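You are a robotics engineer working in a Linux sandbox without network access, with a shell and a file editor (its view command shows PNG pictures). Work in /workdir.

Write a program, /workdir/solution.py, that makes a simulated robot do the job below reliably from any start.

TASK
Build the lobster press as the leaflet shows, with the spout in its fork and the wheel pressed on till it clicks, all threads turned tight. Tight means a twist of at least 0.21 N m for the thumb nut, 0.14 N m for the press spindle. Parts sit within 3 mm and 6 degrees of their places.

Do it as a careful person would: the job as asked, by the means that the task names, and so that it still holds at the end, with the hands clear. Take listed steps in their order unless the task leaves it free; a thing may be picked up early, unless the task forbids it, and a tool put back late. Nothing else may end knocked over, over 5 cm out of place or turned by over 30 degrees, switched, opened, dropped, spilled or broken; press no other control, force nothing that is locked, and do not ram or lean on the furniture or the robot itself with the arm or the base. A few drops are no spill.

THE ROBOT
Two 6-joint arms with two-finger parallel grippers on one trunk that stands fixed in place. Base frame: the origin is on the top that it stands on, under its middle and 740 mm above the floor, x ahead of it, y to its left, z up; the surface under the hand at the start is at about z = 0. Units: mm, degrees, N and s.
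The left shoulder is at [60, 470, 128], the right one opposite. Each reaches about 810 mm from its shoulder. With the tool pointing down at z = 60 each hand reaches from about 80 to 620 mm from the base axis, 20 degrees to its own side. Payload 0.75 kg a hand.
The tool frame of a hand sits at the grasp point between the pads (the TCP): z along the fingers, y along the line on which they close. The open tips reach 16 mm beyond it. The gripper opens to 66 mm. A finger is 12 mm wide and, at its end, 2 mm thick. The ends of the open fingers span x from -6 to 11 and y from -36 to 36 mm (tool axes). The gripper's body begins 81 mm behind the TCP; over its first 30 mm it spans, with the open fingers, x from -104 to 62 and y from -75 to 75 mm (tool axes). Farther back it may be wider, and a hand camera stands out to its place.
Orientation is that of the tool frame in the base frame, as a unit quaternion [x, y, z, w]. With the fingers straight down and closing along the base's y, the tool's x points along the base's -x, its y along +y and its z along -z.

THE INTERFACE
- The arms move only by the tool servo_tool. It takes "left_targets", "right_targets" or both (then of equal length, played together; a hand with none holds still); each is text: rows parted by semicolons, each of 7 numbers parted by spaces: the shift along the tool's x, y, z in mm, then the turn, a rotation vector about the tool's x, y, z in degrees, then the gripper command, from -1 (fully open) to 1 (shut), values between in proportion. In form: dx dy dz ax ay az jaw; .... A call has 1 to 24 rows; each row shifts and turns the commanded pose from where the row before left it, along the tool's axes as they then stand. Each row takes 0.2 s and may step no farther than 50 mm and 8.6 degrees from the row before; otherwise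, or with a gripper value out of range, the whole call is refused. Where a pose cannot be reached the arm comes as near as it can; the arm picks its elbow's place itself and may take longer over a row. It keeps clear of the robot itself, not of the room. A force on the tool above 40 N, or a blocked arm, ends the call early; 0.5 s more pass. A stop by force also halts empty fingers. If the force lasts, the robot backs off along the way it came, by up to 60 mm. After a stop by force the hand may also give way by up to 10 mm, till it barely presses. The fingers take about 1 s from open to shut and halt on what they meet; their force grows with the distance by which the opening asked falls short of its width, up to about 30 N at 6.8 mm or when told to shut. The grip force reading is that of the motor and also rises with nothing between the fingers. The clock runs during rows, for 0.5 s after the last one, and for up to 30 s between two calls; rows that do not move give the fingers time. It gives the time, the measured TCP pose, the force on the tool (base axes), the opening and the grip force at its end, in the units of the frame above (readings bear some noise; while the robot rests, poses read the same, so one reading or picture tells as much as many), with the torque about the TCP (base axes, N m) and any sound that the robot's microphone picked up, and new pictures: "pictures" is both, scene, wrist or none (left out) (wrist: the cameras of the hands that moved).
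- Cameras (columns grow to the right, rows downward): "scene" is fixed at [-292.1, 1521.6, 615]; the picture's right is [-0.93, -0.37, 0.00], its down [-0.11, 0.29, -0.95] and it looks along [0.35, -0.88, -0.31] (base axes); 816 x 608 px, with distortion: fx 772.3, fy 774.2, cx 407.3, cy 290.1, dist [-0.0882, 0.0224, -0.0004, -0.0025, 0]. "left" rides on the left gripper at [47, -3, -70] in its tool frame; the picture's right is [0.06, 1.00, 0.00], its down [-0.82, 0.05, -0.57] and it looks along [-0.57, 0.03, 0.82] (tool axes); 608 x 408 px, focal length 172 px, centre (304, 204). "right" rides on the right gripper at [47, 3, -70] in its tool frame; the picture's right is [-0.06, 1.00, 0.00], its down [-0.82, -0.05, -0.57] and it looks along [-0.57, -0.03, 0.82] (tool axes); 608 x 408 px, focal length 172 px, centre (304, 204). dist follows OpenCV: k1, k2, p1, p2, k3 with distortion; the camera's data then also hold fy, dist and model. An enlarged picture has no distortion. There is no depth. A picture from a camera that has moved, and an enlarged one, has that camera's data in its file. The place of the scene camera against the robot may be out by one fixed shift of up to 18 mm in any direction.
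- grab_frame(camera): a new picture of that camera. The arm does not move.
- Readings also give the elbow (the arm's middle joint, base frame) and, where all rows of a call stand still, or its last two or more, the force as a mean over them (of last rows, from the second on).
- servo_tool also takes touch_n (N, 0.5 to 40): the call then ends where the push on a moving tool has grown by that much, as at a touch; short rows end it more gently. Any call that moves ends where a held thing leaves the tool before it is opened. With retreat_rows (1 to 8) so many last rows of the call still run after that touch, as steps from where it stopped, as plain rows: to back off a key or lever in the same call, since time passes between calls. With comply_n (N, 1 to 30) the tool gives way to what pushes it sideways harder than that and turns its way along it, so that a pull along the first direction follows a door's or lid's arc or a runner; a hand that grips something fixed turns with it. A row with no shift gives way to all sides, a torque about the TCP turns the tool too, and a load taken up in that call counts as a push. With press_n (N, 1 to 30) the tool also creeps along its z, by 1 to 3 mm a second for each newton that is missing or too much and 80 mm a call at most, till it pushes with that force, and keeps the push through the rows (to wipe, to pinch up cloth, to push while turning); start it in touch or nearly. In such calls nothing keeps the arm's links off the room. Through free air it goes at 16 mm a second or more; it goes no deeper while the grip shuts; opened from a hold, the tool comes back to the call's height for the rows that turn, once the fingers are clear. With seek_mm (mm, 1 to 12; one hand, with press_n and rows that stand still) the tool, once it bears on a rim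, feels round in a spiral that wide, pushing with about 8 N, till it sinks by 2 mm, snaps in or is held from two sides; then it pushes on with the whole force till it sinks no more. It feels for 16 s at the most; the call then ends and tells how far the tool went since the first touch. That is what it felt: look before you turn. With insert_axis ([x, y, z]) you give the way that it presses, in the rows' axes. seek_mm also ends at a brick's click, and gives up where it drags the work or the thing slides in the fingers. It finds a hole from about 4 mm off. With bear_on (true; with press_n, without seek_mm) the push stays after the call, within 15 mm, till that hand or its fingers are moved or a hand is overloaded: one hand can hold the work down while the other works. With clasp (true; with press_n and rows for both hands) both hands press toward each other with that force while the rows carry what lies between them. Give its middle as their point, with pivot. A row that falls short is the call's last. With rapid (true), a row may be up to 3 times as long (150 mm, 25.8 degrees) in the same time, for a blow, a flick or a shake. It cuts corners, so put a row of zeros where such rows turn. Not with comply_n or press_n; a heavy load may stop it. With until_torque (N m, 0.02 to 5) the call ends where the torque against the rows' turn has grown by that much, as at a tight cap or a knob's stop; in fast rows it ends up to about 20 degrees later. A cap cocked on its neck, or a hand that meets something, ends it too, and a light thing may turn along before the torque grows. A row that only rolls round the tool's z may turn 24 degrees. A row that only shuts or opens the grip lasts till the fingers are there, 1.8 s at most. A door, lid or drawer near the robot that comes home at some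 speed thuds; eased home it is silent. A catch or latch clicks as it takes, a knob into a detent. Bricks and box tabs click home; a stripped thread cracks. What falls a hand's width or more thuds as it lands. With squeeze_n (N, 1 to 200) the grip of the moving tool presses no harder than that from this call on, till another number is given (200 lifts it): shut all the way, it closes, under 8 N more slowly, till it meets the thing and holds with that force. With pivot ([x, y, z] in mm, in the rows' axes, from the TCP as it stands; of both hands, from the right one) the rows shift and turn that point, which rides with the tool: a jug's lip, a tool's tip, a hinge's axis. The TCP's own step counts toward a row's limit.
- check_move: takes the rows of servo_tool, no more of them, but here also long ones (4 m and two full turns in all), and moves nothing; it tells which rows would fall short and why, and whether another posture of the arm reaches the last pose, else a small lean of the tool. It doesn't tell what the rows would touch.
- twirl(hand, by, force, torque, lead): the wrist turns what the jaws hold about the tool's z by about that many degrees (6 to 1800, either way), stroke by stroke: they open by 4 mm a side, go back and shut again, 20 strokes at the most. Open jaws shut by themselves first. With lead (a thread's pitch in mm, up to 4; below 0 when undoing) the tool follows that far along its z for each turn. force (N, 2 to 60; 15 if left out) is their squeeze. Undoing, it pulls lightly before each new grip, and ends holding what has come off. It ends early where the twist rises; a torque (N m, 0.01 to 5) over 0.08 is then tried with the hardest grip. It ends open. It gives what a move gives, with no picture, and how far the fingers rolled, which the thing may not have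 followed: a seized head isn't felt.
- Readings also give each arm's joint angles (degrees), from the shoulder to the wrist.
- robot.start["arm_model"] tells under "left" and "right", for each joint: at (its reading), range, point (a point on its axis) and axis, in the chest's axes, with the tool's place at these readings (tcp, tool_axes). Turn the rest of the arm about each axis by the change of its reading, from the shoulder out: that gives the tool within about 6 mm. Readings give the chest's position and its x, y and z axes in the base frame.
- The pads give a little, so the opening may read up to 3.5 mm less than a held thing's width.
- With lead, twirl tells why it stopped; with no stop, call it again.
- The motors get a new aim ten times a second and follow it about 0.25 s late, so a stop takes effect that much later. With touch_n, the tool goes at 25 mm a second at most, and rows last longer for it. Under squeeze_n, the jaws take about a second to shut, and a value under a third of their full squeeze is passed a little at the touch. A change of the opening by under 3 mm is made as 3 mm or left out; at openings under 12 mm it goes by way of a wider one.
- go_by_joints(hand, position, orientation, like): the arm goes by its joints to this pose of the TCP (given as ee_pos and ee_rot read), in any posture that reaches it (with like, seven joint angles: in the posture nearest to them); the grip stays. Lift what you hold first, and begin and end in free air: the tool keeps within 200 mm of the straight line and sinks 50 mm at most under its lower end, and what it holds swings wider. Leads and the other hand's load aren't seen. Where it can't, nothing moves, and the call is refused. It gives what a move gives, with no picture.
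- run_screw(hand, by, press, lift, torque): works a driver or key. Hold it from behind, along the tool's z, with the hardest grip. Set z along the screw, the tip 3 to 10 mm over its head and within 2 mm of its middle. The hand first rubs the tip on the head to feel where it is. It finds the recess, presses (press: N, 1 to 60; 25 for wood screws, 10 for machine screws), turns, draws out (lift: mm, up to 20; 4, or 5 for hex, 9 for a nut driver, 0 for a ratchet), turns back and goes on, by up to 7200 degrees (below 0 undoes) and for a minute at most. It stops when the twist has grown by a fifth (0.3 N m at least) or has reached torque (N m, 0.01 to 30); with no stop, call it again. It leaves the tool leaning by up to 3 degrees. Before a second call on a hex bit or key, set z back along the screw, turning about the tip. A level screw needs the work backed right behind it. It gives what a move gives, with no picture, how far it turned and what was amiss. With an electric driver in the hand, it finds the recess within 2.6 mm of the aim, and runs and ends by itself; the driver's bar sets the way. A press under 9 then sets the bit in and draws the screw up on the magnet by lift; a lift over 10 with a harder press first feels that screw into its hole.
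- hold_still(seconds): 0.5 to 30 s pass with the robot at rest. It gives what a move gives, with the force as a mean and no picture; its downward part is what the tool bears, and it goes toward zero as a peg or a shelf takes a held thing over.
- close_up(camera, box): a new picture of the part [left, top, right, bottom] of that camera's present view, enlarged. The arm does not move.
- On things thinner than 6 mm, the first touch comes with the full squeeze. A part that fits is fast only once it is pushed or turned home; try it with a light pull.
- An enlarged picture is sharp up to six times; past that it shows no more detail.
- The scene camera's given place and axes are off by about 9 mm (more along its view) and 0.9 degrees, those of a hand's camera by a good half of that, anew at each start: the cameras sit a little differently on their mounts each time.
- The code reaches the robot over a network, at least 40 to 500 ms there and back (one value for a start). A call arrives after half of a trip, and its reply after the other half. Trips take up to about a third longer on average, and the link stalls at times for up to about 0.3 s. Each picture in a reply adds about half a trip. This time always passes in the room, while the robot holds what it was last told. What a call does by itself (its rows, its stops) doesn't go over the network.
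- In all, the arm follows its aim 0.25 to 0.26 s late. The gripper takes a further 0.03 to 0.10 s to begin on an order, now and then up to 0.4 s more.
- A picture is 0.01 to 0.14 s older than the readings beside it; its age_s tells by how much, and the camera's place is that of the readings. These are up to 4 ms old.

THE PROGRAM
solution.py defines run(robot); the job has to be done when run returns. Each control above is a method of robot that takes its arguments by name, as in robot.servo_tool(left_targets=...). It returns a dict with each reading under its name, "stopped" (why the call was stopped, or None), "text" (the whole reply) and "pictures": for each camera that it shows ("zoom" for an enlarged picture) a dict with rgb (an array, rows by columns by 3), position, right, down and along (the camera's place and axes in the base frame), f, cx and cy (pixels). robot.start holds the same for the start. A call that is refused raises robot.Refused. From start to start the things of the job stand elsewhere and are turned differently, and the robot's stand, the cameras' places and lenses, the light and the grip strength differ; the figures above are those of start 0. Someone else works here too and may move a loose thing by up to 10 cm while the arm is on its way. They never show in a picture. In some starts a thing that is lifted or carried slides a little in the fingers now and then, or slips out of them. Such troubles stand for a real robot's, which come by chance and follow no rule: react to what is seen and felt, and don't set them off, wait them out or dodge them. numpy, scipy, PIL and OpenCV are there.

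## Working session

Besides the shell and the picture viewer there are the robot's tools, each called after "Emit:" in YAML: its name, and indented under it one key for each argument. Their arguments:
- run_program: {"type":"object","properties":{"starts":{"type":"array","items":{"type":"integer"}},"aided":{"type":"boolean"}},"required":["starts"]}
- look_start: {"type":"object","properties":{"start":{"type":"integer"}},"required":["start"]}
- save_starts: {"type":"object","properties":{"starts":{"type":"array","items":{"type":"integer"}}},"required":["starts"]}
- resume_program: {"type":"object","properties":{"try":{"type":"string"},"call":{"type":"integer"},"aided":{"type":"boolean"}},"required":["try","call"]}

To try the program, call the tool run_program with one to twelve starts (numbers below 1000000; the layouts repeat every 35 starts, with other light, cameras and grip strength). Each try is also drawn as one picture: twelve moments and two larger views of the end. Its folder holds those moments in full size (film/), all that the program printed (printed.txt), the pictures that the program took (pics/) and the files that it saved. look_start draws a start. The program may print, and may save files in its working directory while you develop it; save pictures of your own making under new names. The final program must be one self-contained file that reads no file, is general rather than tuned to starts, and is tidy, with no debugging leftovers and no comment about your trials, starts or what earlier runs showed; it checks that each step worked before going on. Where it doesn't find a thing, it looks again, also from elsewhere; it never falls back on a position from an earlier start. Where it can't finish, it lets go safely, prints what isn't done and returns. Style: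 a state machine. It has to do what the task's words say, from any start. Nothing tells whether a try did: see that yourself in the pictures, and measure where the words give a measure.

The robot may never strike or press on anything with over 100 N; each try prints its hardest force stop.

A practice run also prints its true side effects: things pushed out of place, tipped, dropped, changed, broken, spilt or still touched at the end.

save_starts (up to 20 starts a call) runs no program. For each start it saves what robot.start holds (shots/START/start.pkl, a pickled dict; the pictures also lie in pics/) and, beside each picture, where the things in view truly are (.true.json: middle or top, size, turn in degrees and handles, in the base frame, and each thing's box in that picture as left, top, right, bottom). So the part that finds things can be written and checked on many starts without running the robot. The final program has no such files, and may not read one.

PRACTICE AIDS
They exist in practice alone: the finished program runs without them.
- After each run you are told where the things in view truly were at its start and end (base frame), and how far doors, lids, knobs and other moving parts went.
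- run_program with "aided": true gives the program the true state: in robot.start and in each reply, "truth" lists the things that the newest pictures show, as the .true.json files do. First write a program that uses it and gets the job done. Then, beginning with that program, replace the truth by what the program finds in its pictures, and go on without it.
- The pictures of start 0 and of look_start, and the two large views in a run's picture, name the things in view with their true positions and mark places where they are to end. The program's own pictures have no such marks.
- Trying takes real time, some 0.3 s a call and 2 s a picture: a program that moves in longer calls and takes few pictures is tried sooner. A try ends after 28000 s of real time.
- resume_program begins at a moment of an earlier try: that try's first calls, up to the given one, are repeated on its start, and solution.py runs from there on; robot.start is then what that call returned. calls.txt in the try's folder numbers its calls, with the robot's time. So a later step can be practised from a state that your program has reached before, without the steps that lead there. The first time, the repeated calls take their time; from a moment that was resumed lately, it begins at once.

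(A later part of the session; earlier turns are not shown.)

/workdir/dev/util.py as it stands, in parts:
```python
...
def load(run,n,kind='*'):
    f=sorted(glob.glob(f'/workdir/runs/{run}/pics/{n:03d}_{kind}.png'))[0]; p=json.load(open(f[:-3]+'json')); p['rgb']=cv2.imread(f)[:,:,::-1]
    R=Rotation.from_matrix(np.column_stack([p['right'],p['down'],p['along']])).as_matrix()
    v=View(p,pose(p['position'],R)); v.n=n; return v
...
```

```bash
cd /workdir && cat dev/a_geom.py
```

```text
import numpy as np
import cv2
from scipy.spatial import ConvexHull
from scipy.spatial.transform import Rotation

cv2.setNumThreads(1)
UP = np.array([0.0, 0.0, 1.0])


# ------------------------------------------------------------------ poses

def turn(v):
    """Rotation matrix of a rotation vector (radians)."""
    return cv2.Rodrigues(np.asarray(v, float))[0]


def turn_of(R):
    """Rotation vector (radians) of a rotation matrix."""
    return Rotation.from_matrix(R).as_rotvec()


def about(axis, degrees):
    return turn(unit(axis) * np.radians(degrees))


def unit(v):
    v = np.asarray(v, float)
    return v / np.maximum(np.linalg.norm(v, axis=-1, keepdims=True), 1e-12)


def pose(p=(0, 0, 0), R=None):
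    T = np.eye(4)
    T[:3, 3] = p
    if R is not None:
        T[:3, :3] = R
    return T


def upright(p, yaw=0.0):
    return pose(p, about(UP, yaw))


def inverse(T):
    return pose(-T[:3, :3].T @ T[:3, 3], T[:3, :3].T)


def apply(T, points):
    return np.asarray(points, float) @ T[:3, :3].T + T[:3, 3]


def nudged(T, d):
    """T shifted by d[:3] and turned about its own origin by d[3:], both in the outer axes."""
    return pose(T[:3, 3] + d[:3], turn(d[3:]) @ T[:3, :3])


def gap(A, B):
    """The nudge that takes pose A to pose B."""
    return np.r_[B[:3, 3] - A[:3, 3], turn_of(B[:3, :3] @ A[:3, :3].T)]


def heading(v):
    return float(np.degrees(np.arctan2(v[1], v[0])))


def level(degrees):
    return np.array([np.cos(np.radians(degrees)), np.sin(np.radians(degrees)), 0.0])


def wrap(degrees):
    return (degrees + 180.0) % 360.0 - 180.0


def angle(a, b):
    return float(np.degrees(np.arccos(np.clip(unit(a) @ unit(b), -1, 1))))


def swing(a, b):
    """The least rotation that takes direction a to direction b."""
    return about(np.cross(unit(a), unit(b)) + 1e-12, angle(a, b))


def facing(yaw, lean=0.0):
    """Tool axes with the fingers down, leaning toward yaw, and the camera looking that way."""
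    z = level(yaw) * np.sin(np.radians(lean)) - UP * np.cos(np.radians(lean))
    y = np.cross(UP, level(yaw))
    return np.column_stack([np.cross(y, z), y, z])


# ------------------------------------------------------------------ shapes

class Lathe:
    """A turned body. Its profile runs anticlockwise in (radius, height); a third entry marks a sharp ring."""

    def __init__(self, profile, frame=None, step=4.0, outline=True):
        self.frame = np.eye(4) if frame is None else frame
        self.back = inverse(self.frame)
        rz = np.array([p[:2] for p in profile], float)
        self.a, self.d = rz[:-1], np.diff(rz, axis=0)
        out = unit(self.d[:, ::-1] * [1, -1])
        self.radius, self.span = rz[:, 0].max(), (rz[:, 1].min(), rz[:, 1].max())
        rings = []
        for i, p in enumerate(profile):
            if len(p) > 2:
                count = int(np.clip(2 * np.pi * p[0] / step + 0.37, 14, 60))
                normal = unit(out[max(i - 1, 0)] + out[min(i, len(out) - 1)])
                rings += [(p[0], p[1], *normal, 2 * np.pi * k / count) for k in range(count)]
        r, z, nr, nz, phi = np.array(rings).reshape(-1, 5).T
        c, s = np.cos(phi), np.sin(phi)
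        self.ring = (np.c_[r * c, r * s, z], np.c_[-s, c, 0 * c], np.c_[nr * c, nr * s, nz])
        limbs = []
        for a, d, n in zip(self.a, self.d, out):
            length = np.linalg.norm(d)
            if outline and n[0] > 0.25 and length > 1.4:
                count = int(np.clip(length / step * 1.5 + 0.63, 1, 30))
                limbs += [(*(a + d * (k + 0.5) / count), *n, side) for k in range(count) for side in (-1, 1)]
        self.limbs = np.array(limbs).reshape(-1, 5).T

    def edges(self, eye):
        """Edge points as seen from the eye: place, normal of the plane of sight, outward normal."""
        e = apply(self.back, eye)
        r, z, nr, nz, side = self.limbs
        cosine = (nr * r + nz * (z - e[2])) / (nr * max(np.hypot(e[0], e[1]), 1e-6))
        phi = np.arctan2(e[1], e[0]) + side * np.arccos(np.clip(cosine, -1, 1))
        c, s = np.cos(phi), np.sin(phi)
        normal = np.c_[nr * c, nr * s, nz]
        points, tangents, outward = self.ring
        sight = np.vstack([unit(np.cross(points - e, tangents)), normal])
        outward = np.vstack([outward, normal * np.where(np.abs(cosine) < 1, 1, -1)[:, None]])
        R = self.frame[:3, :3]
        return apply(self.frame, np.vstack([points, np.c_[r * c, r * s, z]])), sight @ R.T, outward @ R.T

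    def hides(self, points, eye):
        """Which points this body hides from the eye."""
        p, e = apply(self.back, points), apply(self.back, eye)
        v = e - p
        tall = np.abs(self.d[:, 1]) > 1e-9
        hidden = np.zeros(len(p), bool)
        with np.errstate(all="ignore"):
            a, d = self.a[~tall], self.d[~tall]
            t = (a[:, 1] - p[:, 2:]) / v[:, 2:]
            s = (np.hypot(p[:, :1] + t * v[:, :1], p[:, 1:2] + t * v[:, 1:2]) - a[:, 0]) / d[:, 0]
            hidden |= ((t > 0) & (t < 1) & (s >= 0) & (s <= 1)).any(1)
            a, d = self.a[tall], self.d[tall]
            slope = d[:, 0] / d[:, 1]
            r0, r1 = a[:, 0] + slope * (p[:, 2:] - a[:, 1]), slope * v[:, 2:]
            A = (v[:, :2] ** 2).sum(1)[:, None] - r1 * r1
            B = (v[:, :2] * p[:, :2]).sum(1)[:, None] - r0 * r1
            root = np.sqrt(B * B - A * ((p[:, :2] ** 2).sum(1)[:, None] - r0 * r0))
            for t in ((-B - root) / A, (-B + root) / A):
                s = (p[:, 2:] + t * v[:, 2:] - a[:, 1]) / d[:, 1]
                hidden |= ((t > 0) & (t < 1) & (s >= 0) & (s <= 1)).any(1)
        return hidden

    def corners(self):
        return apply(self.frame, [(x, y, z) for x in (-self.radius, self.radius)
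                                  for y in (-self.radius, self.radius) for z in self.span])


class Block:
    """A convex body given by its corners, grown by `rounding`. `keep` picks the edges that show well."""

    def __init__(self, corners, frame=None, step=4.0, keep=None, margin=1.0, rounding=0.0):
        self.points = apply(np.eye(4) if frame is None else frame, corners)
        self.rounding = rounding
        hull = ConvexHull(self.points)
        planes = hull.equations
        found = {}
        for i, (face, neighbours) in enumerate(zip(hull.simplices, hull.neighbors)):
            for k, j in enumerate(neighbours):
                if j > i and planes[i, :3] @ planes[j, :3] < 0.97:
                    found[tuple(sorted(np.delete(face, k)))] = np.r_[planes[i, :3], planes[j, :3]]
        rows = []
        for (i, j), faces in sorted(found.items()):
            a, b = self.points[i], self.points[j]
            length, along = np.linalg.norm(b - a) - 2 * margin, unit(b - a)
            count = int(np.clip(length / step + 0.63, 0, 40)) if keep is None or keep(along) else 0
            rows += [np.r_[a + along * (margin + length * (k + 0.5) / count), along, faces] for k in range(count)]
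        self.creases = np.hsplit(np.array(rows).reshape(-1, 12), 4)
        planes = np.unique(planes.round(6), axis=0)
        self.normals, self.offsets = planes[:, :3], planes[:, 3] - 0.4 * rounding

    def edges(self, eye):
        points, tangents, one, other = self.creases
        sight, outward = unit(np.cross(points - eye, tangents)), unit(one + other)
        if self.rounding:
            rim = (one * (points - eye)).sum(1) * (other * (points - eye)).sum(1) < 0
            sight = sight * np.sign((sight * outward).sum(1))[:, None]
            points = points + np.where(rim[:, None], self.rounding * sight, -outward)
        return points, sight, outward

    def hides(self, points, eye):
        start = points @ self.normals.T + self.offsets
        rate = (eye @ self.normals.T + self.offsets) - start
        rate = np.where(np.abs(rate) < 1e-9, 1e-9, rate)
        t = -start / rate
        return np.where(rate < 0, t, 0).max(1).clip(0) < np.where(rate > 0, t, 1).min(1).clip(None, 1)

    def corners(self):
        return self.points


def box(x, y, z):
    return [(a, b, c) for a in x for b in y for c in z]


class Model:
    """A thing made of several bodies, in its own frame."""

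    def __init__(self, *shapes):
        self.shapes = shapes
        self.corners = np.vstack([s.corners() for s in shapes])

    def all_edges(self, eye):
        parts = [s.edges(eye) for s in self.shapes]
        return tuple(np.vstack([p[k] for p in parts]) for k in range(3))

    def hides(self, points, eye):
        hidden = np.zeros(len(points), bool)
        for s in self.shapes:
            hidden[~hidden] = s.hides(points[~hidden], eye)
        return hidden


# ------------------------------------------------------------------ pictures

class View:
    """A picture with the pose of its camera (x right, y down, z along the view)."""

    def __init__(self, picture, camera):
        self.rgb = np.asarray(picture["rgb"])
        self.f, self.centre = float(picture["f"]), np.array([picture["cx"], picture["cy"]], float) - 0.5
        self.size = np.array(self.rgb.shape[1::-1])
        self.camera = camera
        self.screens = []
        self.tone = cv2.GaussianBlur(np.log(self.rgb.astype(np.float32) + 25.0), (0, 0), 0.8)

    @property
    def eye(self):
        return self.camera[:3, 3]

    def local(self, points):
        return (np.asarray(points, float) - self.eye) @ self.camera[:3, :3]

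    def pixels(self, points):
        c = self.local(points)
        return self.centre + self.f * c[..., :2] / np.maximum(c[..., 2:], 1e-3)

    def inside(self, pixels, margin=0):
        return ((pixels > margin) & (pixels < self.size - 1 - margin)).all(-1)

    def rays(self, pixels):
        d = (np.asarray(pixels, float) - self.centre) / self.f
        return np.concatenate([d, np.ones_like(d[..., :1])], -1) @ self.camera[:3, :3].T

    def on_level(self, pixels, z):
        d = self.rays(pixels)
        return self.eye + d * ((z - self.eye[2]) / np.minimum(d[..., 2], -1e-3))[..., None]

    def outline(self, model, T, others=()):
        """The model's visible edge points: index, place, pixel and normal in the picture."""
        eye = apply(inverse(T), self.eye)
        points, sight, outward = model.all_edges(eye)
        world = apply(T, points)
        pixels = self.pixels(world)
        index = np.flatnonzero(self.inside(pixels, 3) & (self.local(world)[:, 2] > 10))
        lifted = points[index] + 0.25 * outward[index]
        shown = ~model.hides(lifted, eye)
        index, lifted = index[shown], apply(T, lifted[shown])
        for other, where in (*others, *self.screens):
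            if other is not model or where is not T:
                back = inverse(where)
                shown = ~other.hides(apply(back, lifted), apply(back, self.eye))
                index, lifted = index[shown], lifted[shown]
        sight = sight[index] * np.where((sight[index] * outward[index]).sum(1) < 0, -1, 1)[:, None]
        normals = unit((sight @ T[:3, :3].T @ self.camera[:3, :3])[:, :2])
        return index, world[index], pixels[index], normals

    def sample(self, image, pixels):
        p = np.ascontiguousarray(pixels, np.float32)
        return cv2.remap(image, p, None, cv2.INTER_LINEAR, borderMode=cv2.BORDER_REPLICATE)

    def contrast(self, pixels, normals, reach):
        """Edge strength along each normal, from -reach to reach pixels."""
        steps = np.arange(-reach - 1, reach + 2)
        line = pixels[:, None] + steps[None, :, None] * normals[:, None]
        side = 1.5 * normals[:, None, ::-1] * [1, -1]
        rows = [self.sample(self.tone, line + k * side) for k in (-1, 0, 1)]
        mean = sum(rows) / 3
        across = np.linalg.norm(mean[:, 2:] - mean[:, :-2], axis=-1)
        along = np.linalg.norm(rows[2] - rows[0], axis=-1)[:, 1:-1]
        return np.maximum(across - 0.5 * along, 0)


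def nearest_edges(strength, spread):
    """For each row of edge strengths: the offset of the likeliest edge, and a weight for it."""
    reach = strength.shape[1] // 2
    before, middle, after = strength[:, :-2], strength[:, 1:-1], strength[:, 2:]
    offsets = np.arange(1 - reach, reach)
    merit = np.where((middle >= before) & (middle > after), middle / (middle + 0.08), 0)
    merit = merit * np.sqrt(middle / (middle.max(1, keepdims=True) + 1e-6))
    best = (merit * np.exp(-0.5 * (offsets / spread) ** 2)).argmax(1)
    rows = np.arange(len(best))
    a, b, c = before[rows, best], middle[rows, best], after[rows, best]
    fine = np.clip(0.5 * (a - c) / np.minimum(a - 2 * b + c, -1e-6), -0.5, 0.5)
    return offsets[best] + fine, np.where(b > 0.025, merit[rows, best], 0)


def edge_maps(view):
    """How much each pixel looks like an edge, for eight directions of its normal."""
    if not hasattr(view, "maps"):
        gx, gy = (cv2.Sobel(view.tone, cv2.CV_32F, *d, scale=0.25) for d in ((1, 0), (0, 1)))
        xx, xy, yy = ((a * b).sum(2) for a, b in ((gx, gx), (gx, gy), (gy, gy)))
        size = np.maximum(np.sqrt(xx + yy) - 0.02, 0)
        size, twice = size / (size + 0.06), np.arctan2(2 * xy, xx - yy)
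        maps = [size * np.maximum(np.cos(twice - k * np.pi / 4), 0) ** 2 for k in range(8)]
        view.maps = {0: maps}
    return view.maps


def spread_maps(view, radius):
    maps = edge_maps(view)
    if radius not in maps:
        disc = cv2.getStructuringElement(cv2.MORPH_ELLIPSE, (2 * radius + 1,) * 2)
        wide = [cv2.GaussianBlur(cv2.dilate(m, disc), (0, 0), 0.3 + 0.5 * radius) for m in maps[0]]
        clutter = cv2.blur(sum(wide) / 8, (4 * radius + 5,) * 2)
        maps[radius] = np.array([w - 0.8 * clutter for w in wide], np.float16)
    return maps[radius]


def sweep(view, model, T, shifts, step, others=(), most=160):
    """How well the model's edges match the picture at each of these shifts of T, about `step` mm apart."""
    _, points, _, normals = view.outline(model, T, others)
    if len(points) < 12:
        return np.zeros(len(shifts))
    every = np.linspace(0, len(points) - 1, min(most, len(points))).astype(int)
    local, normals = view.local(points[every]).astype(np.float32), normals[every]
    radius = int(np.clip(round(0.5 * step * view.f / np.median(local[:, 2])), 1, 6))
    maps = spread_maps(view, radius)
    bins = np.round(np.arctan2(normals[:, 1], normals[:, 0]) * 8 / np.pi).astype(int) % 8
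    c = local[None] + (shifts @ view.camera[:3, :3]).astype(np.float32)[:, None]
    p = np.rint(view.centre.astype(np.float32) + np.float32(view.f) * c[..., :2] / np.maximum(c[..., 2:], 1))
    x, y = np.clip(p[..., 0], 0, view.size[0] - 1).astype(int), np.clip(p[..., 1], 0, view.size[1] - 1).astype(int)
    return (maps[bins, y, x].astype(np.float32) * view.inside(p)).mean(1)


def lattice(reach, step, u=(1, 0, 0), v=(0, 1, 0)):
    """Shifts in a square of the plane of u and v."""
    a = np.arange(-round(reach / step), round(reach / step) + 1) * step
    return (a[:, None, None] * np.array(u, float) + a[None, :, None] * np.array(v, float)).reshape(-1, 3)


class Fit:
    """A fitted pose, the share of the model's edges found at it, and what the edges tell about it."""

    def __init__(self, T, share, count, information):
        self.T, self.share, self.count, self.information = T, share, count, information


def belief(shift, tilt, yaw=None, height=None):
    """Information matrix of a pose known to these spreads (mm and degrees)."""
    spreads = [shift, shift, shift if height is None else height,
               *np.radians([tilt, tilt, tilt if yaw is None else yaw])]
    return np.diag(np.array(spreads) ** -2.0)


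def measure(view, model, T, others, spread):
    """Edge points, how each one's pixel moves with it, and where and how clearly the picture has its edge."""
    _, points, pixels, normals = view.outline(model, T, others)
    if len(points) < 4:
        return np.zeros((0, 3)), np.zeros((0, 3)), np.zeros(0), np.zeros(0)
    miss, weight = nearest_edges(view.contrast(pixels, normals, int(2.5 * spread) + 2), spread)
    c = view.local(points)
    slope = np.c_[normals, -(normals * c[:, :2]).sum(1) / c[:, 2]] * (view.f / c[:, 2:])
    return points, slope @ view.camera[:3, :3].T, miss, weight


def lever(points, slope, origin):
    """How the pixels move with a nudge about this origin."""
    return np.c_[slope, np.cross(points - origin, slope)]


def robust_step(J, miss, weight, spread, prior, pull):
    """The step that best explains the misses while outliers lose their weight, and its information."""
    d = np.zeros(J.shape[1])
    for _ in range(6):
        w = weight / (1 + ((miss - J @ d) / (0.6 * spread)) ** 2) ** 2 / (1.0 + 0.25 * spread ** 2)
        information = J.T @ (J * w[:, None])
        d = np.linalg.solve(information + prior, J.T @ (w * miss) + prior @ pull)
    return d, information


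def refine(views, model, T, prior, others=(), spreads=(6, 4, 2.5, 1.5, 1.2), expected=None):
    """Pull the model's pose onto the edges in the pictures; spreads are the search widths in pixels."""
    expected = T if expected is None else expected
    for spread in spreads:
        points, slope, miss, weight = (np.concatenate(a) for a in
                                       zip(*(measure(view, model, T, others, spread) for view in views)))
        if len(miss) < 4:
            return Fit(T, 0.0, 0, np.zeros((6, 6)))
        J = lever(points, slope, T[:3, 3])
        d, information = robust_step(J, miss, weight, spread, prior, gap(T, expected))
        T = nudged(T, d)
    return Fit(T, float(np.mean((np.abs(miss - J @ d) < 1.3) & (weight > 0.15))), len(miss), information)
```

```bash
cd /workdir && cat dev/models0.py dev/util.py dev/k0.py
```

```text
from a_geom import *
S=1
D=dict(
 base=dict(h=20.,hx=110.,hy=66.,bev=3.0,b0=3.0,lug_r=50.8,lug_a=45.,lug_b=38.,lug_l=8.,lug_t=3.65,lug_h=7.,lug_g=10.3,lug_w=2.0,lug_e=1.75,fx=10.5,fy=56.,ft=3.,fl=6.,fh=17.,fg=20.,fw=1.3,rx=85.,rr=3.9,top=184.,thr=170.,tipr=2.9,tiph=2.4),
 pot=dict(R=46.0,r=43.1,h=62.0,floor=3.0,hx=5.7,hy=73.0,hz0=42.8,hz1=59.6,sr=5.7,sz=16.0,sl=68.0),
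 basket=dict(R=41.5,r=38.5,h=84.,band=58.,foot=6.),
 plunger=dict(R=37.0,t=4.0,t2=8.0,r=11.0,h=41.5),
 column=dict(R=12.5,f=8.0,neck=8.5,nz=11.0,bead=10.8,bz=16.0,r0=8.7,z0=21.0,r1=9.9,h=135.0,bore=4.4,ch=6.0),
 yoke=dict(L=85.0,R=19.8,H=22.0,r=14.0,h=14.0,w=8.5,bh=13.4,b0=0.8,bore=4.5,ch=6.0,Bore=6.4,Ch=8.0,z0=0.0),
 nut=dict(R=13.8,h=14.0,r=11.6,H=28.0,c=14.0),
 spindle=dict(r=5.0,p=36.0,tr=6.3,c0=47.5,c1=67.0,R=15.0,sr=3.7,H=80.0,cb=1.0),
 wheel=dict(R=40.0,t=4.0,z=16.0,hr=11.8,H=30.0,hb=0.8,sr=2.6,sz=16.0),
 tray=dict(hx=125.,hy=135.,h=14.,t=2.,b0=2.),
)
class N:
    def __init__(s,d): s.__dict__.update(d)
ALONG_Y=about([1,0,0],-90); ALONG_X=about([0,1,0],90)
def gable(l,t,h,g,w,e=0): return box((-t,t),(-l,l),(0,h))+box((-w,w),(-l+e,l-e),(g,))
def base(d):
    sh=[Block(box((d.bev-d.hx,d.hx-d.bev),(d.bev-d.hy,d.hy-d.bev),(d.b0,d.h-d.bev)),step=6,margin=3,rounding=d.bev)]
    for a in (d.lug_a,180-d.lug_a,180+d.lug_b,-d.lug_b): sh.append(Block(gable(d.lug_l,d.lug_t,d.lug_h,d.lug_g,d.lug_w,d.lug_e),upright(level(a)*d.lug_r+UP*d.h,a),step=3))
    for s in (-1,1): sh.append(Block(gable(d.fl,d.ft,d.fh,d.fg,d.fw,1.7),upright((s*d.fx,-d.fy,d.h)),step=3))
    for s in (-1,1): sh.append(Lathe([(d.rr,d.h,S),(d.rr,d.thr,S),(d.rr,d.top-d.tiph),(d.tipr,d.top,S),(0,d.top)],pose((s*d.rx,0,0))))
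    return Model(*sh)
def pot(d):
    return Model(Lathe([(0,0),(d.R,0,S),(d.R,d.h,S),(d.r,d.h,S),(d.r,d.floor),(0,d.floor)]),
      Block(box((2-d.hx,d.hx-2),(d.R-2,d.hy-2),(d.hz0+2,d.hz1-2)),margin=1,step=2.5,rounding=2),
      Lathe([(d.sr,d.R),(d.sr,d.sl),(0,d.sl)],pose((0,0,d.sz),about([1,0,0],90))))
def basket(d): return Model(Lathe([(0,0),(d.R,0,S),(d.R,d.h,S),(d.r,d.h,S),(d.r,50),(0,50)]))
def plunger(d): return Model(Lathe([(0,0),(d.R,0,S),(d.R,d.t,S),(d.r,d.t2,S),(d.r,d.h,S),(0,d.h)]))
def column(d):
    half=[(d.bore,d.ch-d.bore,S),(d.ch,0,S),(d.R,0,S),(d.R,d.f,S),(d.neck,d.nz),(d.bead,d.bz),(d.r0,d.z0),((d.r0+3*d.r1)/4,(d.z0+d.h/2)/2)]
    return Model(Lathe(half+[(d.r1,d.h/2)]+[(p[0],d.h-p[1],*p[2:]) for p in half[::-1]]+[half[0][:2]]))
def yoke(d):
    def boss(R,h,b,c,x,z0): return Lathe([(b,z0+c-b),(c,z0,S),(R,z0,S),(R,z0+h,S),(c,z0+h,S),(b,z0+h-c+b,S),(b,z0+c-b)],pose((x,0,0)),step=3)
    return Model(boss(d.R,d.H,d.Bore,d.Ch,0,0),*[boss(d.r,d.h,d.bore,d.ch,s*d.L,d.z0) for s in (-1,1)],
       *[Block(box((s*15,s*(d.L-9)),(-d.w,d.w),(d.b0,d.bh)),margin=3,keep=lambda a:abs(a[0])>.5) for s in (-1,1)])
def nut(d):
    return Model(Lathe([(0,0),(d.R,0,S),(d.R,d.h,S),(d.r,d.h,S)]+[(d.r*np.cos(a),d.c+(d.H-d.c)*np.sin(a)) for a in np.radians(np.arange(10,91,10))],step=2.5))
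def spindle(d):
    return Model(Lathe([(0,0),(d.r-1,0,S),(d.r,1),(d.r,d.p),(d.tr-.5,d.p+1),(d.tr-.5,d.c0),(d.R-d.cb,d.c0,S),(d.R,d.c0+d.cb),(d.R,d.c1-d.cb),(d.R-d.cb,d.c1,S),(d.sr,d.c1),(d.sr,d.H-1),(d.sr-1,d.H,S),(0,d.H)],step=2.5))
def wheel(d):
    return Model(Lathe([(0,0),(d.hr,0,S),(d.hr,d.H-d.hb),(d.hr-d.hb,d.H,S),(0,d.H)],step=3),
       Torus(d.R,d.t,d.z),*[Lathe([(d.sr,d.hr),(d.sr,d.R-d.t)],pose((0,0,d.sz),about(UP,a)@ALONG_X)) for a in range(0,360,60)])
class Torus(Lathe):
    def __init__(self,R,t,z):
        super().__init__([(R+t*np.cos(a),z+t*np.sin(a)) for a in np.linspace(0,2*np.pi,13)],outline=False)
        self.t=t; phi=np.repeat(np.arange(48)*np.pi/24,2); self.side=np.tile([1,-1],48)[:,None]
        self.core=np.c_[R*np.cos(phi),R*np.sin(phi),0*phi+z]; self.tan=np.c_[-np.sin(phi),np.cos(phi),0*phi]
    def edges(self,eye):
        n=unit(np.cross(self.core-eye,self.tan))*self.side
        return self.core+self.t*n,n,n
def tray(d):
    return Model(Block(box((d.t-d.hx,d.hx-d.t),(d.t-d.hy,d.hy-d.t),(d.b0,d.h-d.t)),step=8,margin=14,rounding=d.t,keep=lambda a:abs(a[2])<.5))
BUILD=dict(base=base,pot=pot,basket=basket,plunger=plunger,column=column,yoke=yoke,nut=nut,spindle=spindle,wheel=wheel,tray=tray)
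def build(n,d=None): return BUILD[n](N(d or D[n]))
class Wire:
    def __init__(s,segs):
        rows=[]
        for a,b,out,n in segs:
            a,b=np.array(a,float),np.array(b,float)
            rows+=[np.r_[a+(b-a)*(k+.5)/n,unit(b-a),unit(out)] for k in range(n)]
        s.r=np.array(rows)
    def edges(s,eye): return s.r[:,:3],unit(np.cross(s.r[:,:3]-eye,s.r[:,3:6])),s.r[:,6:9]
    def hides(s,p,e): return np.zeros(len(p),bool)
    def corners(s): return s.r[:,:3]
def finger_edges(w):
    segs=[]
    for s in (-1,1):
        P=lambda x,y,z:(x,s*(w/2+y),z)
        segs+=[(P(8.8,-.07,16),P(-.75,-.07,16),(0,0,1),8),(P(-.75,-.07,16),P(-22.7,6.06,-43.8),(-1,0,0),30),(P(8.8,2,16),P(16,16.9,-18.8),(1,0,0),20)]
    return Model(Wire(segs))
def finger_screen(w):
    sh=[]
    for s in (-1,1):
        P=lambda L:[(x,s*(w/2+y),z) for x,y,z in L]
        sh.append(Block(P([(9.4,-.6,16.6),(-1.4,-.6,16.6),(9.4,2.5,16.6),(-1.4,2.5,16.6),(-27,6.2,-54),(-27,26,-54),(18.5,4.5,-30),(18.5,22,-30),(18,26,-60),(18,7,-60)]),step=99))
        sh.append(Block(P([(18,4.5,-30),(18,22,-30),(31,6,-48),(31,27,-48),(32,7,-60),(32,28,-60),(22,7,-80),(22,30,-80),(-26,7,-80),(-26,30,-80),(-26,7,-55),(-26,26,-55)]),step=99))
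    sh.append(Block(box((-30,30),(-76,76),(-110,-79)),step=99))
    return Model(*sh)
import json, glob, pickle, sys, os
sys.path.insert(0,'/workdir/dev')
from a_geom import *
np.set_printoptions(precision=2, suppress=True, linewidth=200)
def load(run,n,kind='*'):
    f=sorted(glob.glob(f'/workdir/runs/{run}/pics/{n:03d}_{kind}.png'))[0]; p=json.load(open(f[:-3]+'json')); p['rgb']=cv2.imread(f)[:,:,::-1]
    R=Rotation.from_matrix(np.column_stack([p['right'],p['down'],p['along']])).as_matrix()
    v=View(p,pose(p['position'],R)); v.n=n; return v
def draw(v,items,sc=1.0,img=None,col=(0,255,0),r=0.8):
    im=cv2.resize(v.rgb[:,:,::-1],None,fx=sc,fy=sc,interpolation=cv2.INTER_CUBIC).copy() if img is None else img
    for m,T in items:
        _,_,px,nr=v.outline(m,T,items)
        for p,n in zip(px,nr):
            t=np.array([-n[1],n[0]])*1.2; a=((p+.5)*sc-.5+t)*16; b=((p+.5)*sc-.5-t)*16
            cv2.line(im,tuple(int(x) for x in a),tuple(int(x) for x in b),col,1,cv2.LINE_AA,4)
    return im
def grid(ims,cols,out):
    h=max(i.shape[0] for i in ims); w=max(i.shape[1] for i in ims)
    ims=[np.pad(i,((0,h-i.shape[0]),(0,w-i.shape[1]),(0,0))) for i in ims]
    while len(ims)%cols: ims.append(ims[0]*0)
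    cv2.imwrite(out,np.vstack([np.hstack(ims[k:k+cols]) for k in range(0,len(ims),cols)]))
def label(im,t): cv2.putText(im,str(t),(3,16),0,0.55,(0,255,255),2); return im
def truth(start): return json.load(open(f'/workdir/shots/{start%35}/pics/000_scene.true.json'))['things']
from models0 import finger_edges, finger_screen
CAM=pickle.load(open('/workdir/dev/cam.pkl','rb'))
def mount(v,h,w=66.):
    keep=v.camera; v.camera=CAM[h]; m=finger_edges(w); g=np.arange(-18,18.1,2.); sh=np.array([(a,b,c) for a in g for b in g for c in g])
    T=pose(sh[sweep(v,m,np.eye(4),sh,2).argmax()])
    f=refine([v],m,T,belief(6,.5),expected=np.eye(4)); v.camera=keep
    return inverse(f.T)@CAM[h],f
def runviews(run):
    """hand views with nominal camera, tool reading, true mount"""
    log=pickle.load(open(f'/workdir/runs/{run}/log.pkl','rb')); M={h:mount(load(run,0,h),h)[0] for h in CAM}
    files=[os.path.basename(f) for f in sorted(glob.glob(f'/workdir/runs/{run}/pics/*.png'))]; files=[f for f in files if not f.startswith('000')]
    out=[]; last=log[0][2]; i=0
    for n,k,r in log[1:]:
        if 'left_ee_pos' in r: last=r
        if r['pictures']:
            f=files[i]; i+=1; h=k.get('camera')
            if h in CAM:
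                v=load(run,int(f[:3])); v.h=h; v.tag=r['tag']; v.r=last; v.w=last[h+'_gripper_width']
                v.tool=pose(last[h+'_ee_pos'],v.camera[:3,:3]@CAM[h][:3,:3].T); v.mount=M[h]; v.camera=v.tool@M[h]; v.screens=[(finger_screen(v.w),v.tool)]; out.append(v)
    return out
def locate(v,m,T,reach=40,prior=None,others=()):
    x,y=v.camera[:3,0],v.camera[:3,1]
    best=None
    for yaw in (-4,0,4):
        T1=nudged(T,np.r_[0,0,0,0,0,np.radians(yaw)]); sh=lattice(reach,3,x,y); s=sweep(v,m,T1,sh,3,others)
        if best is None or s.max()>best[0]: best=s.max(),nudged(T1,np.r_[sh[s.argmax()],0,0,0])
    return refine([v],m,best[1],belief(15,4) if prior is None else prior,others,spreads=(10,7,5,3,2,1.5,1.2))
import numpy as np, time, pickle
from scipy.spatial.transform import Rotation as Rot
np.set_printoptions(precision=2, suppress=True, linewidth=200)
def T_of(R,p):
    T=np.eye(4); T[:3,:3]=R; T[:3,3]=p; return T
def rotv(v): return Rot.from_rotvec(v).as_matrix()
def logR(R): return Rot.from_matrix(R).as_rotvec()
def facing(yaw,tilt=0,roll=0):
    y,t=np.radians([yaw,tilt])
    z=np.array([np.sin(t)*np.cos(y),np.sin(t)*np.sin(y),-np.cos(t)])
    x=-np.array([np.cos(t)*np.cos(y),np.cos(t)*np.sin(y),np.sin(t)])
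    return np.column_stack([x,np.cross(z,x),z])@rotv([0,0,np.radians(roll)])
USE=[0,1,3,4,5,6]
class Kin:
    def __init__(s,m,chest):
        s.at=np.radians(m['at'])[USE]; s.pt=np.array(m['point'])[USE]+chest
        s.ax=np.array(m['axis'])[USE]; s.ax/=np.linalg.norm(s.ax,axis=1)[:,None]
        s.rng=np.radians(m['range'])[USE]
        s.T0=T_of(Rot.from_matrix(np.array(m['tool_axes']).T).as_matrix(),np.array(m['tcp'])+chest)
    def fk(s,q,jac=False):
        T=np.eye(4); A=[];P=[]
        for j in range(6):
            A.append(T[:3,:3]@s.ax[j]); P.append(T[:3,:3]@s.pt[j]+T[:3,3])
            R=rotv(s.ax[j]*(q[j]-s.at[j])); T=T@T_of(R,s.pt[j]-R@s.pt[j])
        T=T@s.T0
        if not jac: return T
        A=np.array(A);P=np.array(P)
        return T,np.vstack([np.cross(A,T[:3,3]-P).T,A.T])
    def ik(s,T,q):
        q=np.array(q,float); W=np.array([1,1,1,200,200,200.])
        for i in range(60):
            Tq,J=s.fk(q,True); e=np.r_[T[:3,3]-Tq[:3,3],logR(T[:3,:3]@Tq[:3,:3].T)]*W
            if np.abs(e).max()<1e-3: break
            J=J*W[:,None]; d=np.linalg.solve(J.T@J+4*np.eye(6),J.T@e); d*=min(1,0.3/np.abs(d).max()); q+=d
        return q,np.abs(e).max()
class Rec:
    def __init__(s,robot):
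        s.tag=''; s.r=robot; s.start=robot.start; s.Refused=robot.Refused; s.log=[('start',{},s.strip(robot.start))]; s.tag=''
    def strip(s,r):
        d={k:v for k,v in r.items() if k!='pictures'}
        d['pictures']={c:{a:b for a,b in p.items() if a!='rgb'} for c,p in r.get('pictures',{}).items()}; d['real']=time.time(); d['tag']=s.tag; return d
    def __getattr__(s,n):
        def f(**k):
            r=getattr(s.r,n)(**k); s.log.append((n,k,s.strip(r))); pickle.dump(s.log,open('log.pkl','wb')); return r
        return f
class Arm:
    def __init__(s,robot,name):
        s.robot=robot; s.n=name; s.k=Kin(robot.start['arm_model'][name],np.array([0,0,128.])); s.jaw=-1; s.take(robot.start); s.cmd=s.T.copy()
    def take(s,r):
        s.r=r; s.T=T_of(Rot.from_quat(r[s.n+'_ee_rot']).as_matrix(),r[s.n+'_ee_pos']); s.q=np.radians(r[s.n+'_joint angles'])[USE]
    def play(s,poses,jaw=None,**k):
        if jaw is not None: s.jaw=jaw
        rows=[]
        for T in poses:
            D=np.linalg.inv(s.cmd)@T; rows.append(' '.join(f'{v:.3f}' for v in [*D[:3,3],*np.degrees(logR(D[:3,:3])),s.jaw])); s.cmd=T
        for i in range(0,len(rows),24):
            r=s.robot.servo_tool(**{s.n+'_targets':';'.join(rows[i:i+24])},**k); s.take(r)
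            if r['stopped']: print('stopped',r['stopped']); s.cmd=s.T.copy(); break
        return r
    def line(s,p,R=None,step=40,**k):
        A=s.cmd; R=A[:3,:3] if R is None else R; p=np.array(p,float)
        w=logR(R@A[:3,:3].T); n=int(max(1,np.ceil(np.linalg.norm(p-A[:3,3])/step),np.ceil(np.degrees(np.linalg.norm(w))/8)))
        return s.play([T_of(rotv(w*t)@A[:3,:3],A[:3,3]+(p-A[:3,3])*t) for t in np.arange(1,n+1)/n],**k)
    def joint(s,p,R,step=40,**k):
        q0,_=s.k.ik(s.cmd,s.q); q1,e=s.k.ik(T_of(R,p),q0)
        if e>1: print('unreachable',p,e)
        n=1
        while True:
            P=[s.k.fk(q0+(q1-q0)*t) for t in np.arange(n+1)/n]
            if all(np.linalg.norm(a[:3,3]-b[:3,3])<step and np.linalg.norm(logR(a[:3,:3].T@b[:3,:3]))<0.14 for a,b in zip(P,P[1:])): break
            n+=1
        return s.play(P[1:],**k)
CAM={'left':T_of(np.array([[0.06,1,0],[-.82,.05,-.57],[-.57,.03,.82]]).T,[47,-3,-70]),'right':T_of(np.array([[-0.06,1,0],[-.82,-.05,-.57],[-.57,-.03,.82]]).T,[47,3,-70])}
def zoom(robot,cam,pic,p,z):
    R=np.column_stack([pic['right'],pic['down'],pic['along']]); c=R.T@(np.array(p)-pic['position'])
    u,v=pic['cx']+pic['f']*c[0]/c[2],pic['cy']+pic['f']*c[1]/c[2]
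    H,W=(608,816) if cam=='scene' else (408,608); w,h=W/z/2,H/z/2
    u=np.clip(u,w,W-w); v=np.clip(v,h,H-h)
    return robot.close_up(camera=cam,box=[int(u-w),int(v-h),int(u+w),int(v+h)])
def hzoom(a,p,z):
    C=a.T@CAM[a.n]
    return zoom(a.robot,a.n,dict(position=C[:3,3],right=C[:3,0],down=C[:3,1],along=C[:3,2],f=171.9,cx=304,cy=204),p,z)
```

View /workdir/start0/pics/000_scene.png

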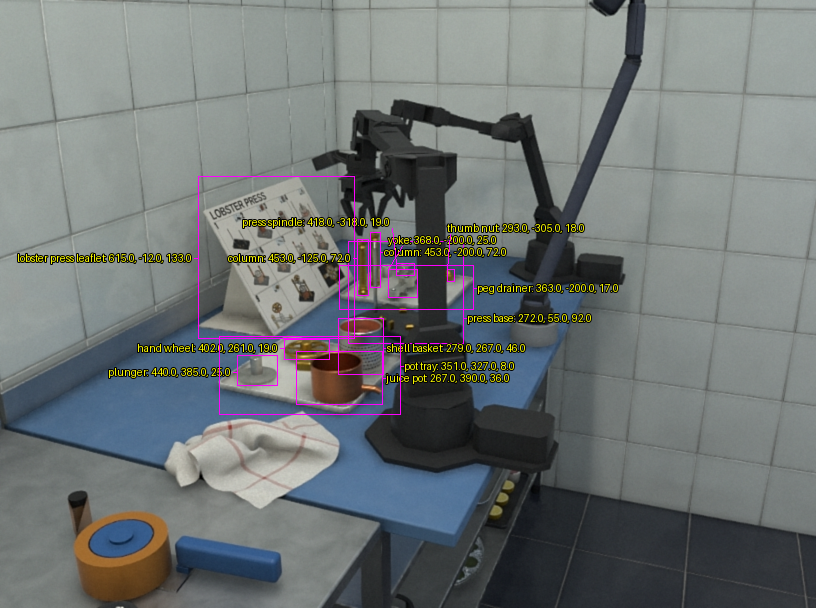

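```bash
cd /workdir && cat dev/e1.py dev/e2.py dev/mont.py dev/dimfit.py; cat shots/0/pics/000_scene.true.json | python3 -c "
import json,sys
d=json.load(sys.stdin)
print(d.keys())
for t in d['things']: print(t)
"; ls v; ls runs/006_start0/pics | head -100 | tr '\n' ' '
```

```text
def run(robot):
    robot=Rec(robot); L=Arm(robot,'left'); R=Arm(robot,'right')
    sc=robot.start['pictures']['scene']
    for p in ([300,390,36],[420,320,25],[453,-160,90],[380,-260,25],[280,55,30]): zoom(robot,'scene',sc,p,6)
    # leaflet
    L.joint([420,60,300],facing(-10,10)); robot.grab_frame(camera='left')
    hzoom(L,[615,-12,133],1.6)
    # base from the left hand
    for p,y,t in (([300,55,240],-30,0),([260,140,240],-70,0),([200,60,240],0,0),([272,130,250],-90,-15)):
        L.joint(p,facing(y,t)); robot.tag='base'; robot.grab_frame(camera='left'); hzoom(L,[272,55,20],2.5)
    L.line([280,250,260]); 
    for p,y,t,tg,z in (([279,267,140],0,0,[279,267,70],2.2),([280,390,120],0,0,[280,390,50],1.6),([330,390,110],-90,0,[300,390,50],1.6),([440,385,90],0,0,[440,385,25],2.2),([402,261,80],-30,0,[402,261,25],1.7)):
        L.line(L.cmd[:3,3]*[1,1,0]+[0,0,150]); L.joint([p[0],p[1],150],facing(y,t)); L.line(p); robot.tag='ltray'; robot.grab_frame(camera='left'); hzoom(L,tg,z)
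    L.line([402,261,250])
    for p,y,t,tg,z in (([360,-200,110],0,0,[368,-200,25],1.3),([277,-197,70],0,0,[277,-197,18],4),([418,-318,70],0,0,[418,-318,19],2.5),([340,-330,70],20,25,[418,-318,19],2.5),([453,-200,180],30,0,[453,-200,130],4)):
        R.line(R.cmd[:3,3]*[1,1,0]+[0,0,190]); R.joint([p[0],p[1],190],facing(y,t)); R.line(p); robot.tag='rtray'; robot.grab_frame(camera='right'); hzoom(R,tg,z)
    R.line([400,-200,250]); R.joint([450,-20,260],facing(20,15)); robot.grab_frame(camera='right')
    for p in ([590,-150,50],[590,-10,50],[590,130,50]): hzoom(R,p,3.5)
def run(robot):
    robot=Rec(robot); L=Arm(robot,'left'); R=Arm(robot,'right')
    for a in (L,R): a.line([*a.cmd[:2,3],270])
    R.joint([300,-330,260],facing(20,0))
    def shots(a,poses):
        for p,y,t in poses:
            a.joint(p,facing(y,t)); a.line(p); robot.tag='cal'; robot.grab_frame(camera=a.n)
    shots(L,[([300,200,250],-40,0),([300,200,250],-110,0),([300,200,250],30,0),([320,100,240],-50,0),([340,60,240],-60,15),([330,90,260],-50,40),([250,120,240],-130,10),([250,120,240],-20,10),([350,250,240],-170,0),([380,330,150],-60,0),([260,330,150],10,0),([330,300,150],-30,30)])
    L.joint([330,330,130],facing(0,-10))
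    for j in (-1,-0.2,0.4,1):
        L.line(L.cmd[:3,3],jaw=j); robot.tag='finger'; robot.close_up(camera='left',box=[154,130,454,330])
    L.line(L.cmd[:3,3]+[0,0,130],jaw=-1); L.joint([300,330,260],facing(-20,0))
    shots(R,[([300,-200,250],40,0),([300,-200,250],110,0),([300,-200,250],-30,0),([300,-80,240],50,0),([330,30,250],60,25),([330,70,290],60,50),([380,100,280],60,62),([250,-100,240],20,10),([350,-250,240],170,0),([300,-300,130],40,0),([260,-160,130],0,0),([340,-250,130],35,40)])
    R.joint([320,-120,260],facing(90,55)); L.joint([320,110,260],facing(0,0)); robot.tag='body'; robot.grab_frame(camera='right')
    L.joint([320,110,260],facing(-90,0)); robot.grab_frame(camera='right')
    L.joint([320,110,260],facing(90,0)); robot.grab_frame(camera='right')
import sys, cv2, numpy as np, glob
# usage: mont.py run out cols scale id[r] ...
run,out,cols,sc=sys.argv[1],sys.argv[2],int(sys.argv[3]),float(sys.argv[4]); ims=[]
for a in sys.argv[5:]:
    n=int(a.rstrip('r')); f=sorted(glob.glob(f'runs/{run}/pics/{n:03d}_*.png'))[0]; im=cv2.imread(f)
    if a.endswith('r'): im=im[::-1,::-1]
    im=cv2.resize(im,None,fx=sc,fy=sc,interpolation=cv2.INTER_AREA if sc<1 else cv2.INTER_CUBIC).copy(); cv2.putText(im,str(n),(3,16),0,0.55,(0,255,255),2); ims.append(im)
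h=max(i.shape[0] for i in ims); w=max(i.shape[1] for i in ims)
ims=[np.pad(i,((0,h-i.shape[0]),(0,w-i.shape[1]),(0,0))) for i in ims]
while len(ims)%cols: ims.append(ims[0]*0)
cv2.imwrite(out,np.vstack([np.hstack(ims[k:k+cols]) for k in range(0,len(ims),cols)]))
from util import *
def dimfit(builder,d,free,obs,spreads=(5,3,2,1.5,1.2,1.2),sig=2.0,pri=None,verbose=True):
    """obs: list of dict(v=view,g=group key,rel=fixed pose applied after group pose, prior); poses dict g->T"""
    views,poses=obs; d=dict(d); d0=dict(d); keys=list(poses); P0={k:poses[k].copy() for k in keys}
    n=len(free)
    for spread in spreads:
        cache={}
        def mods(o):
            k=o.get('arg')
            if k not in cache: cache[k]=[builder(d,k)]+[builder({**d,f:d[f]+1e-3},k) for f in free]
            return cache[k]
        Js=[];ms=[];ws=[];sh=[]
        for o in views:
            v=o['v']; T=poses[o['g']]; M=mods(o)
            idx,pts,px,nr=v.outline(M[0],T,o.get('others',()))
            if len(idx)<4: sh.append((0,0)); continue
            miss,w=nearest_edges(v.contrast(px,nr,int(2.5*spread)+2),spread)
            c=v.local(pts); sl=(np.c_[nr,-(nr*c[:,:2]).sum(1)/c[:,2]]*(v.f/c[:,2:]))@v.camera[:3,:3].T
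            J=np.zeros((len(idx),n+6*len(keys))); k=keys.index(o['g'])
            J[:,n+6*k:n+6*k+6]=np.c_[sl,np.cross(pts-T[:3,3],sl)]
            eye=apply(inverse(T),v.eye); p0=M[0].all_edges(eye)[0]
            for i in range(n):
                p1=M[i+1].all_edges(eye)[0]
                if p1.shape==p0.shape:
                    dp=(p1-p0)[idx]/1e-3
                    if np.abs(dp).max()<200: J[:,i]=((dp@T[:3,:3].T)*sl).sum(1)
            Js.append(J);ms.append(miss);ws.append(w); sh.append((np.mean((abs(miss)<1.3)&(w>.15)),len(idx)))
        J=np.vstack(Js);m=np.concatenate(ms);wt=np.concatenate(ws)
        H0=np.zeros((J.shape[1],)*2); pull=np.zeros(J.shape[1])
        for i,f in enumerate(free): H0[i,i]=sig**-2; pull[i]=d0[f]-d[f]
        for k,g in enumerate(keys):
            s=slice(n+6*k,n+6*k+6); H0[s,s]=(pri[g] if isinstance(pri,dict) else pri); pull[s]=gap(poses[g],P0[g])
        x=np.zeros(J.shape[1])
        for _ in range(6):
            w=wt/(1+((m-J@x)/(.6*spread))**2)**2/(1+.25*spread**2); H=J.T@(J*w[:,None])+H0; x=np.linalg.solve(H,J.T@(w*m)+H0@pull)
        for i,f in enumerate(free): d[f]+=x[i]
        for k,g in enumerate(keys): poses[g]=nudged(poses[g],x[n+6*k:n+6*k+6])
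    sd=np.sqrt(np.diag(np.linalg.inv(H)))
    if verbose:
        print(' '.join(f'{f}={d[f]:.2f}({sd[i]:.2f})' for i,f in enumerate(free))); print('share',' '.join(f'{a:.2f}/{b}' for a,b in sh[:30]))
    return d,poses
dict_keys(['time_s', 'things'])
{'name': 'press base', 'centre': [272.0, 55.0, 92.0], 'size': [220.0, 132.0, 184.0], 'yaw': 161.0, 'tilt': 0, 'foot_top_z': [0.0, 184.0], 'box': [348, 241, 463, 343]}
{'name': 'juice pot', 'centre': [267.0, 390.0, 36.0], 'size': [92.0, 156.0, 62.0], 'yaw': -80.0, 'tilt': 1, 'foot_top_z': [4.0, 68.0], 'box': [296, 351, 382, 404]}
{'name': 'shell basket', 'centre': [279.0, 267.0, 46.0], 'size': [83.0, 83.0, 84.0], 'yaw': -91.0, 'tilt': 0, 'foot_top_z': [4.0, 88.0], 'box': [338, 318, 383, 374]}
{'name': 'plunger', 'centre': [440.0, 385.0, 25.0], 'size': [74.0, 74.0, 42.0], 'yaw': -91.0, 'tilt': 0, 'foot_top_z': [4.0, 46.0], 'box': [237, 355, 277, 385]}
{'name': 'column', 'centre': [453.0, -125.0, 72.0], 'size': [25.0, 25.0, 135.0], 'yaw': -90.0, 'tilt': 0, 'foot_top_z': [4.0, 139.0], 'box': [357, 239, 368, 295]}
{'name': 'column', 'centre': [453.0, -200.0, 72.0], 'size': [25.0, 25.0, 135.0], 'yaw': -90.0, 'tilt': 0, 'foot_top_z': [4.0, 139.0], 'box': [370, 232, 380, 287]}
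{'name': 'yoke', 'centre': [368.0, -200.0, 25.0], 'size': [198.0, 38.0, 22.0], 'yaw': -90.0, 'tilt': 0, 'foot_top_z': [14.0, 36.0], 'box': [388, 269, 417, 297]}
{'name': 'thumb nut', 'centre': [293.0, -305.0, 18.0], 'size': [28.0, 27.0, 28.0], 'yaw': -49.0, 'tilt': 0, 'foot_top_z': [4.0, 32.0], 'box': [447, 269, 454, 281]}
{'name': 'thumb nut', 'centre': [277.0, -197.0, 18.0], 'size': [28.0, 27.0, 28.0], 'yaw': 88.0, 'tilt': 0, 'foot_top_z': [4.0, 32.0]}
{'name': 'press spindle', 'centre': [418.0, -318.0, 19.0], 'size': [30.0, 30.0, 80.0], 'yaw': -100.0, 'tilt': 90, 'foot_top_z': [4.0, 34.0], 'box': [396, 263, 414, 275]}
{'name': 'hand wheel', 'centre': [402.0, 261.0, 19.0], 'size': [93.0, 93.0, 30.0], 'yaw': -174.0, 'tilt': 0, 'foot_top_z': [4.0, 34.0], 'box': [284, 339, 329, 359]}
{'name': 'peg drainer', 'centre': [363.0, -200.0, 17.0], 'size': [250.0, 270.0, 34.0], 'yaw': -90.0, 'tilt': 0, 'foot_top_z': [0.0, 34.0], 'box': [339, 265, 473, 309]}
{'name': 'pot tray', 'centre': [351.0, 327.0, 8.0], 'size': [250.0, 270.0, 16.0], 'yaw': -91.0, 'tilt': 0, 'foot_top_z': [0.0, 16.0], 'box': [219, 336, 400, 414]}
{'name': 'lobster press leaflet', 'centre': [615.0, -12.0, 133.0], 'size': [420.0, 193.0, 265.0], 'yaw': -89.0, 'tilt': 0, 'foot_top_z': [0.0, 265.0], 'box': [198, 176, 354, 338]}
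a.png
b.png
c.png
000_left.json 000_left.png 000_right.json 000_right.png 000_scene.json 000_scene.png 001_zoom.json 001_zoom.png 002_zoom.json 002_zoom.png 003_zoom.json 003_zoom.png 004_zoom.json 004_zoom.png 005_zoom.json 005_zoom.png 007_left.json 007_left.png 008_zoom.json 008_zoom.png 011_left.json 011_left.png 012_zoom.json 012_zoom.png 014_left.json 014_left.png 015_zoom.json 015_zoom.png 018_left.json 018_left.png 019_zoom.json 019_zoom.png 021_left.json 021_left.png 022_zoom.json 022_zoom.png 029_left.json 029_left.png 030_zoom.json 030_zoom.png 034_left.json 034_left.png 035_zoom.json 035_zoom.png 040_left.json 040_left.png 041_zoom.json 041_zoom.png 046_left.json 046_left.png 047_zoom.json 047_zoom.png 052_left.json 052_left.png 053_zoom.json 053_zoom.png 059_right.json 059_right.png 060_zoom.json 060_zoom.png 065_right.json 065_right.png 066_zoom.json 066_zoom.png 071_right.json 071_right.png 072_zoom.json 072_zoom.png 077_right.json 077_right.png 078_zoom.json 078_zoom.png 083_right.json 083_right.png 084_zoom.json 084_zoom.png 087_right.json 087_right.png 089_zoom.json 089_zoom.png 090_zoom.json 090_zoom.png 091_zoom.json 091_zoom.png 
```

```bash
cd /workdir && python3 dev/mont.py 006_start0 v/a.png 3 0.85 12 22 30 35 47 53 60 66 78 && python3 dev/mont.py 006_start0 v/b.png 3 0.85 89 90 91
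```

```text
(no output)
```

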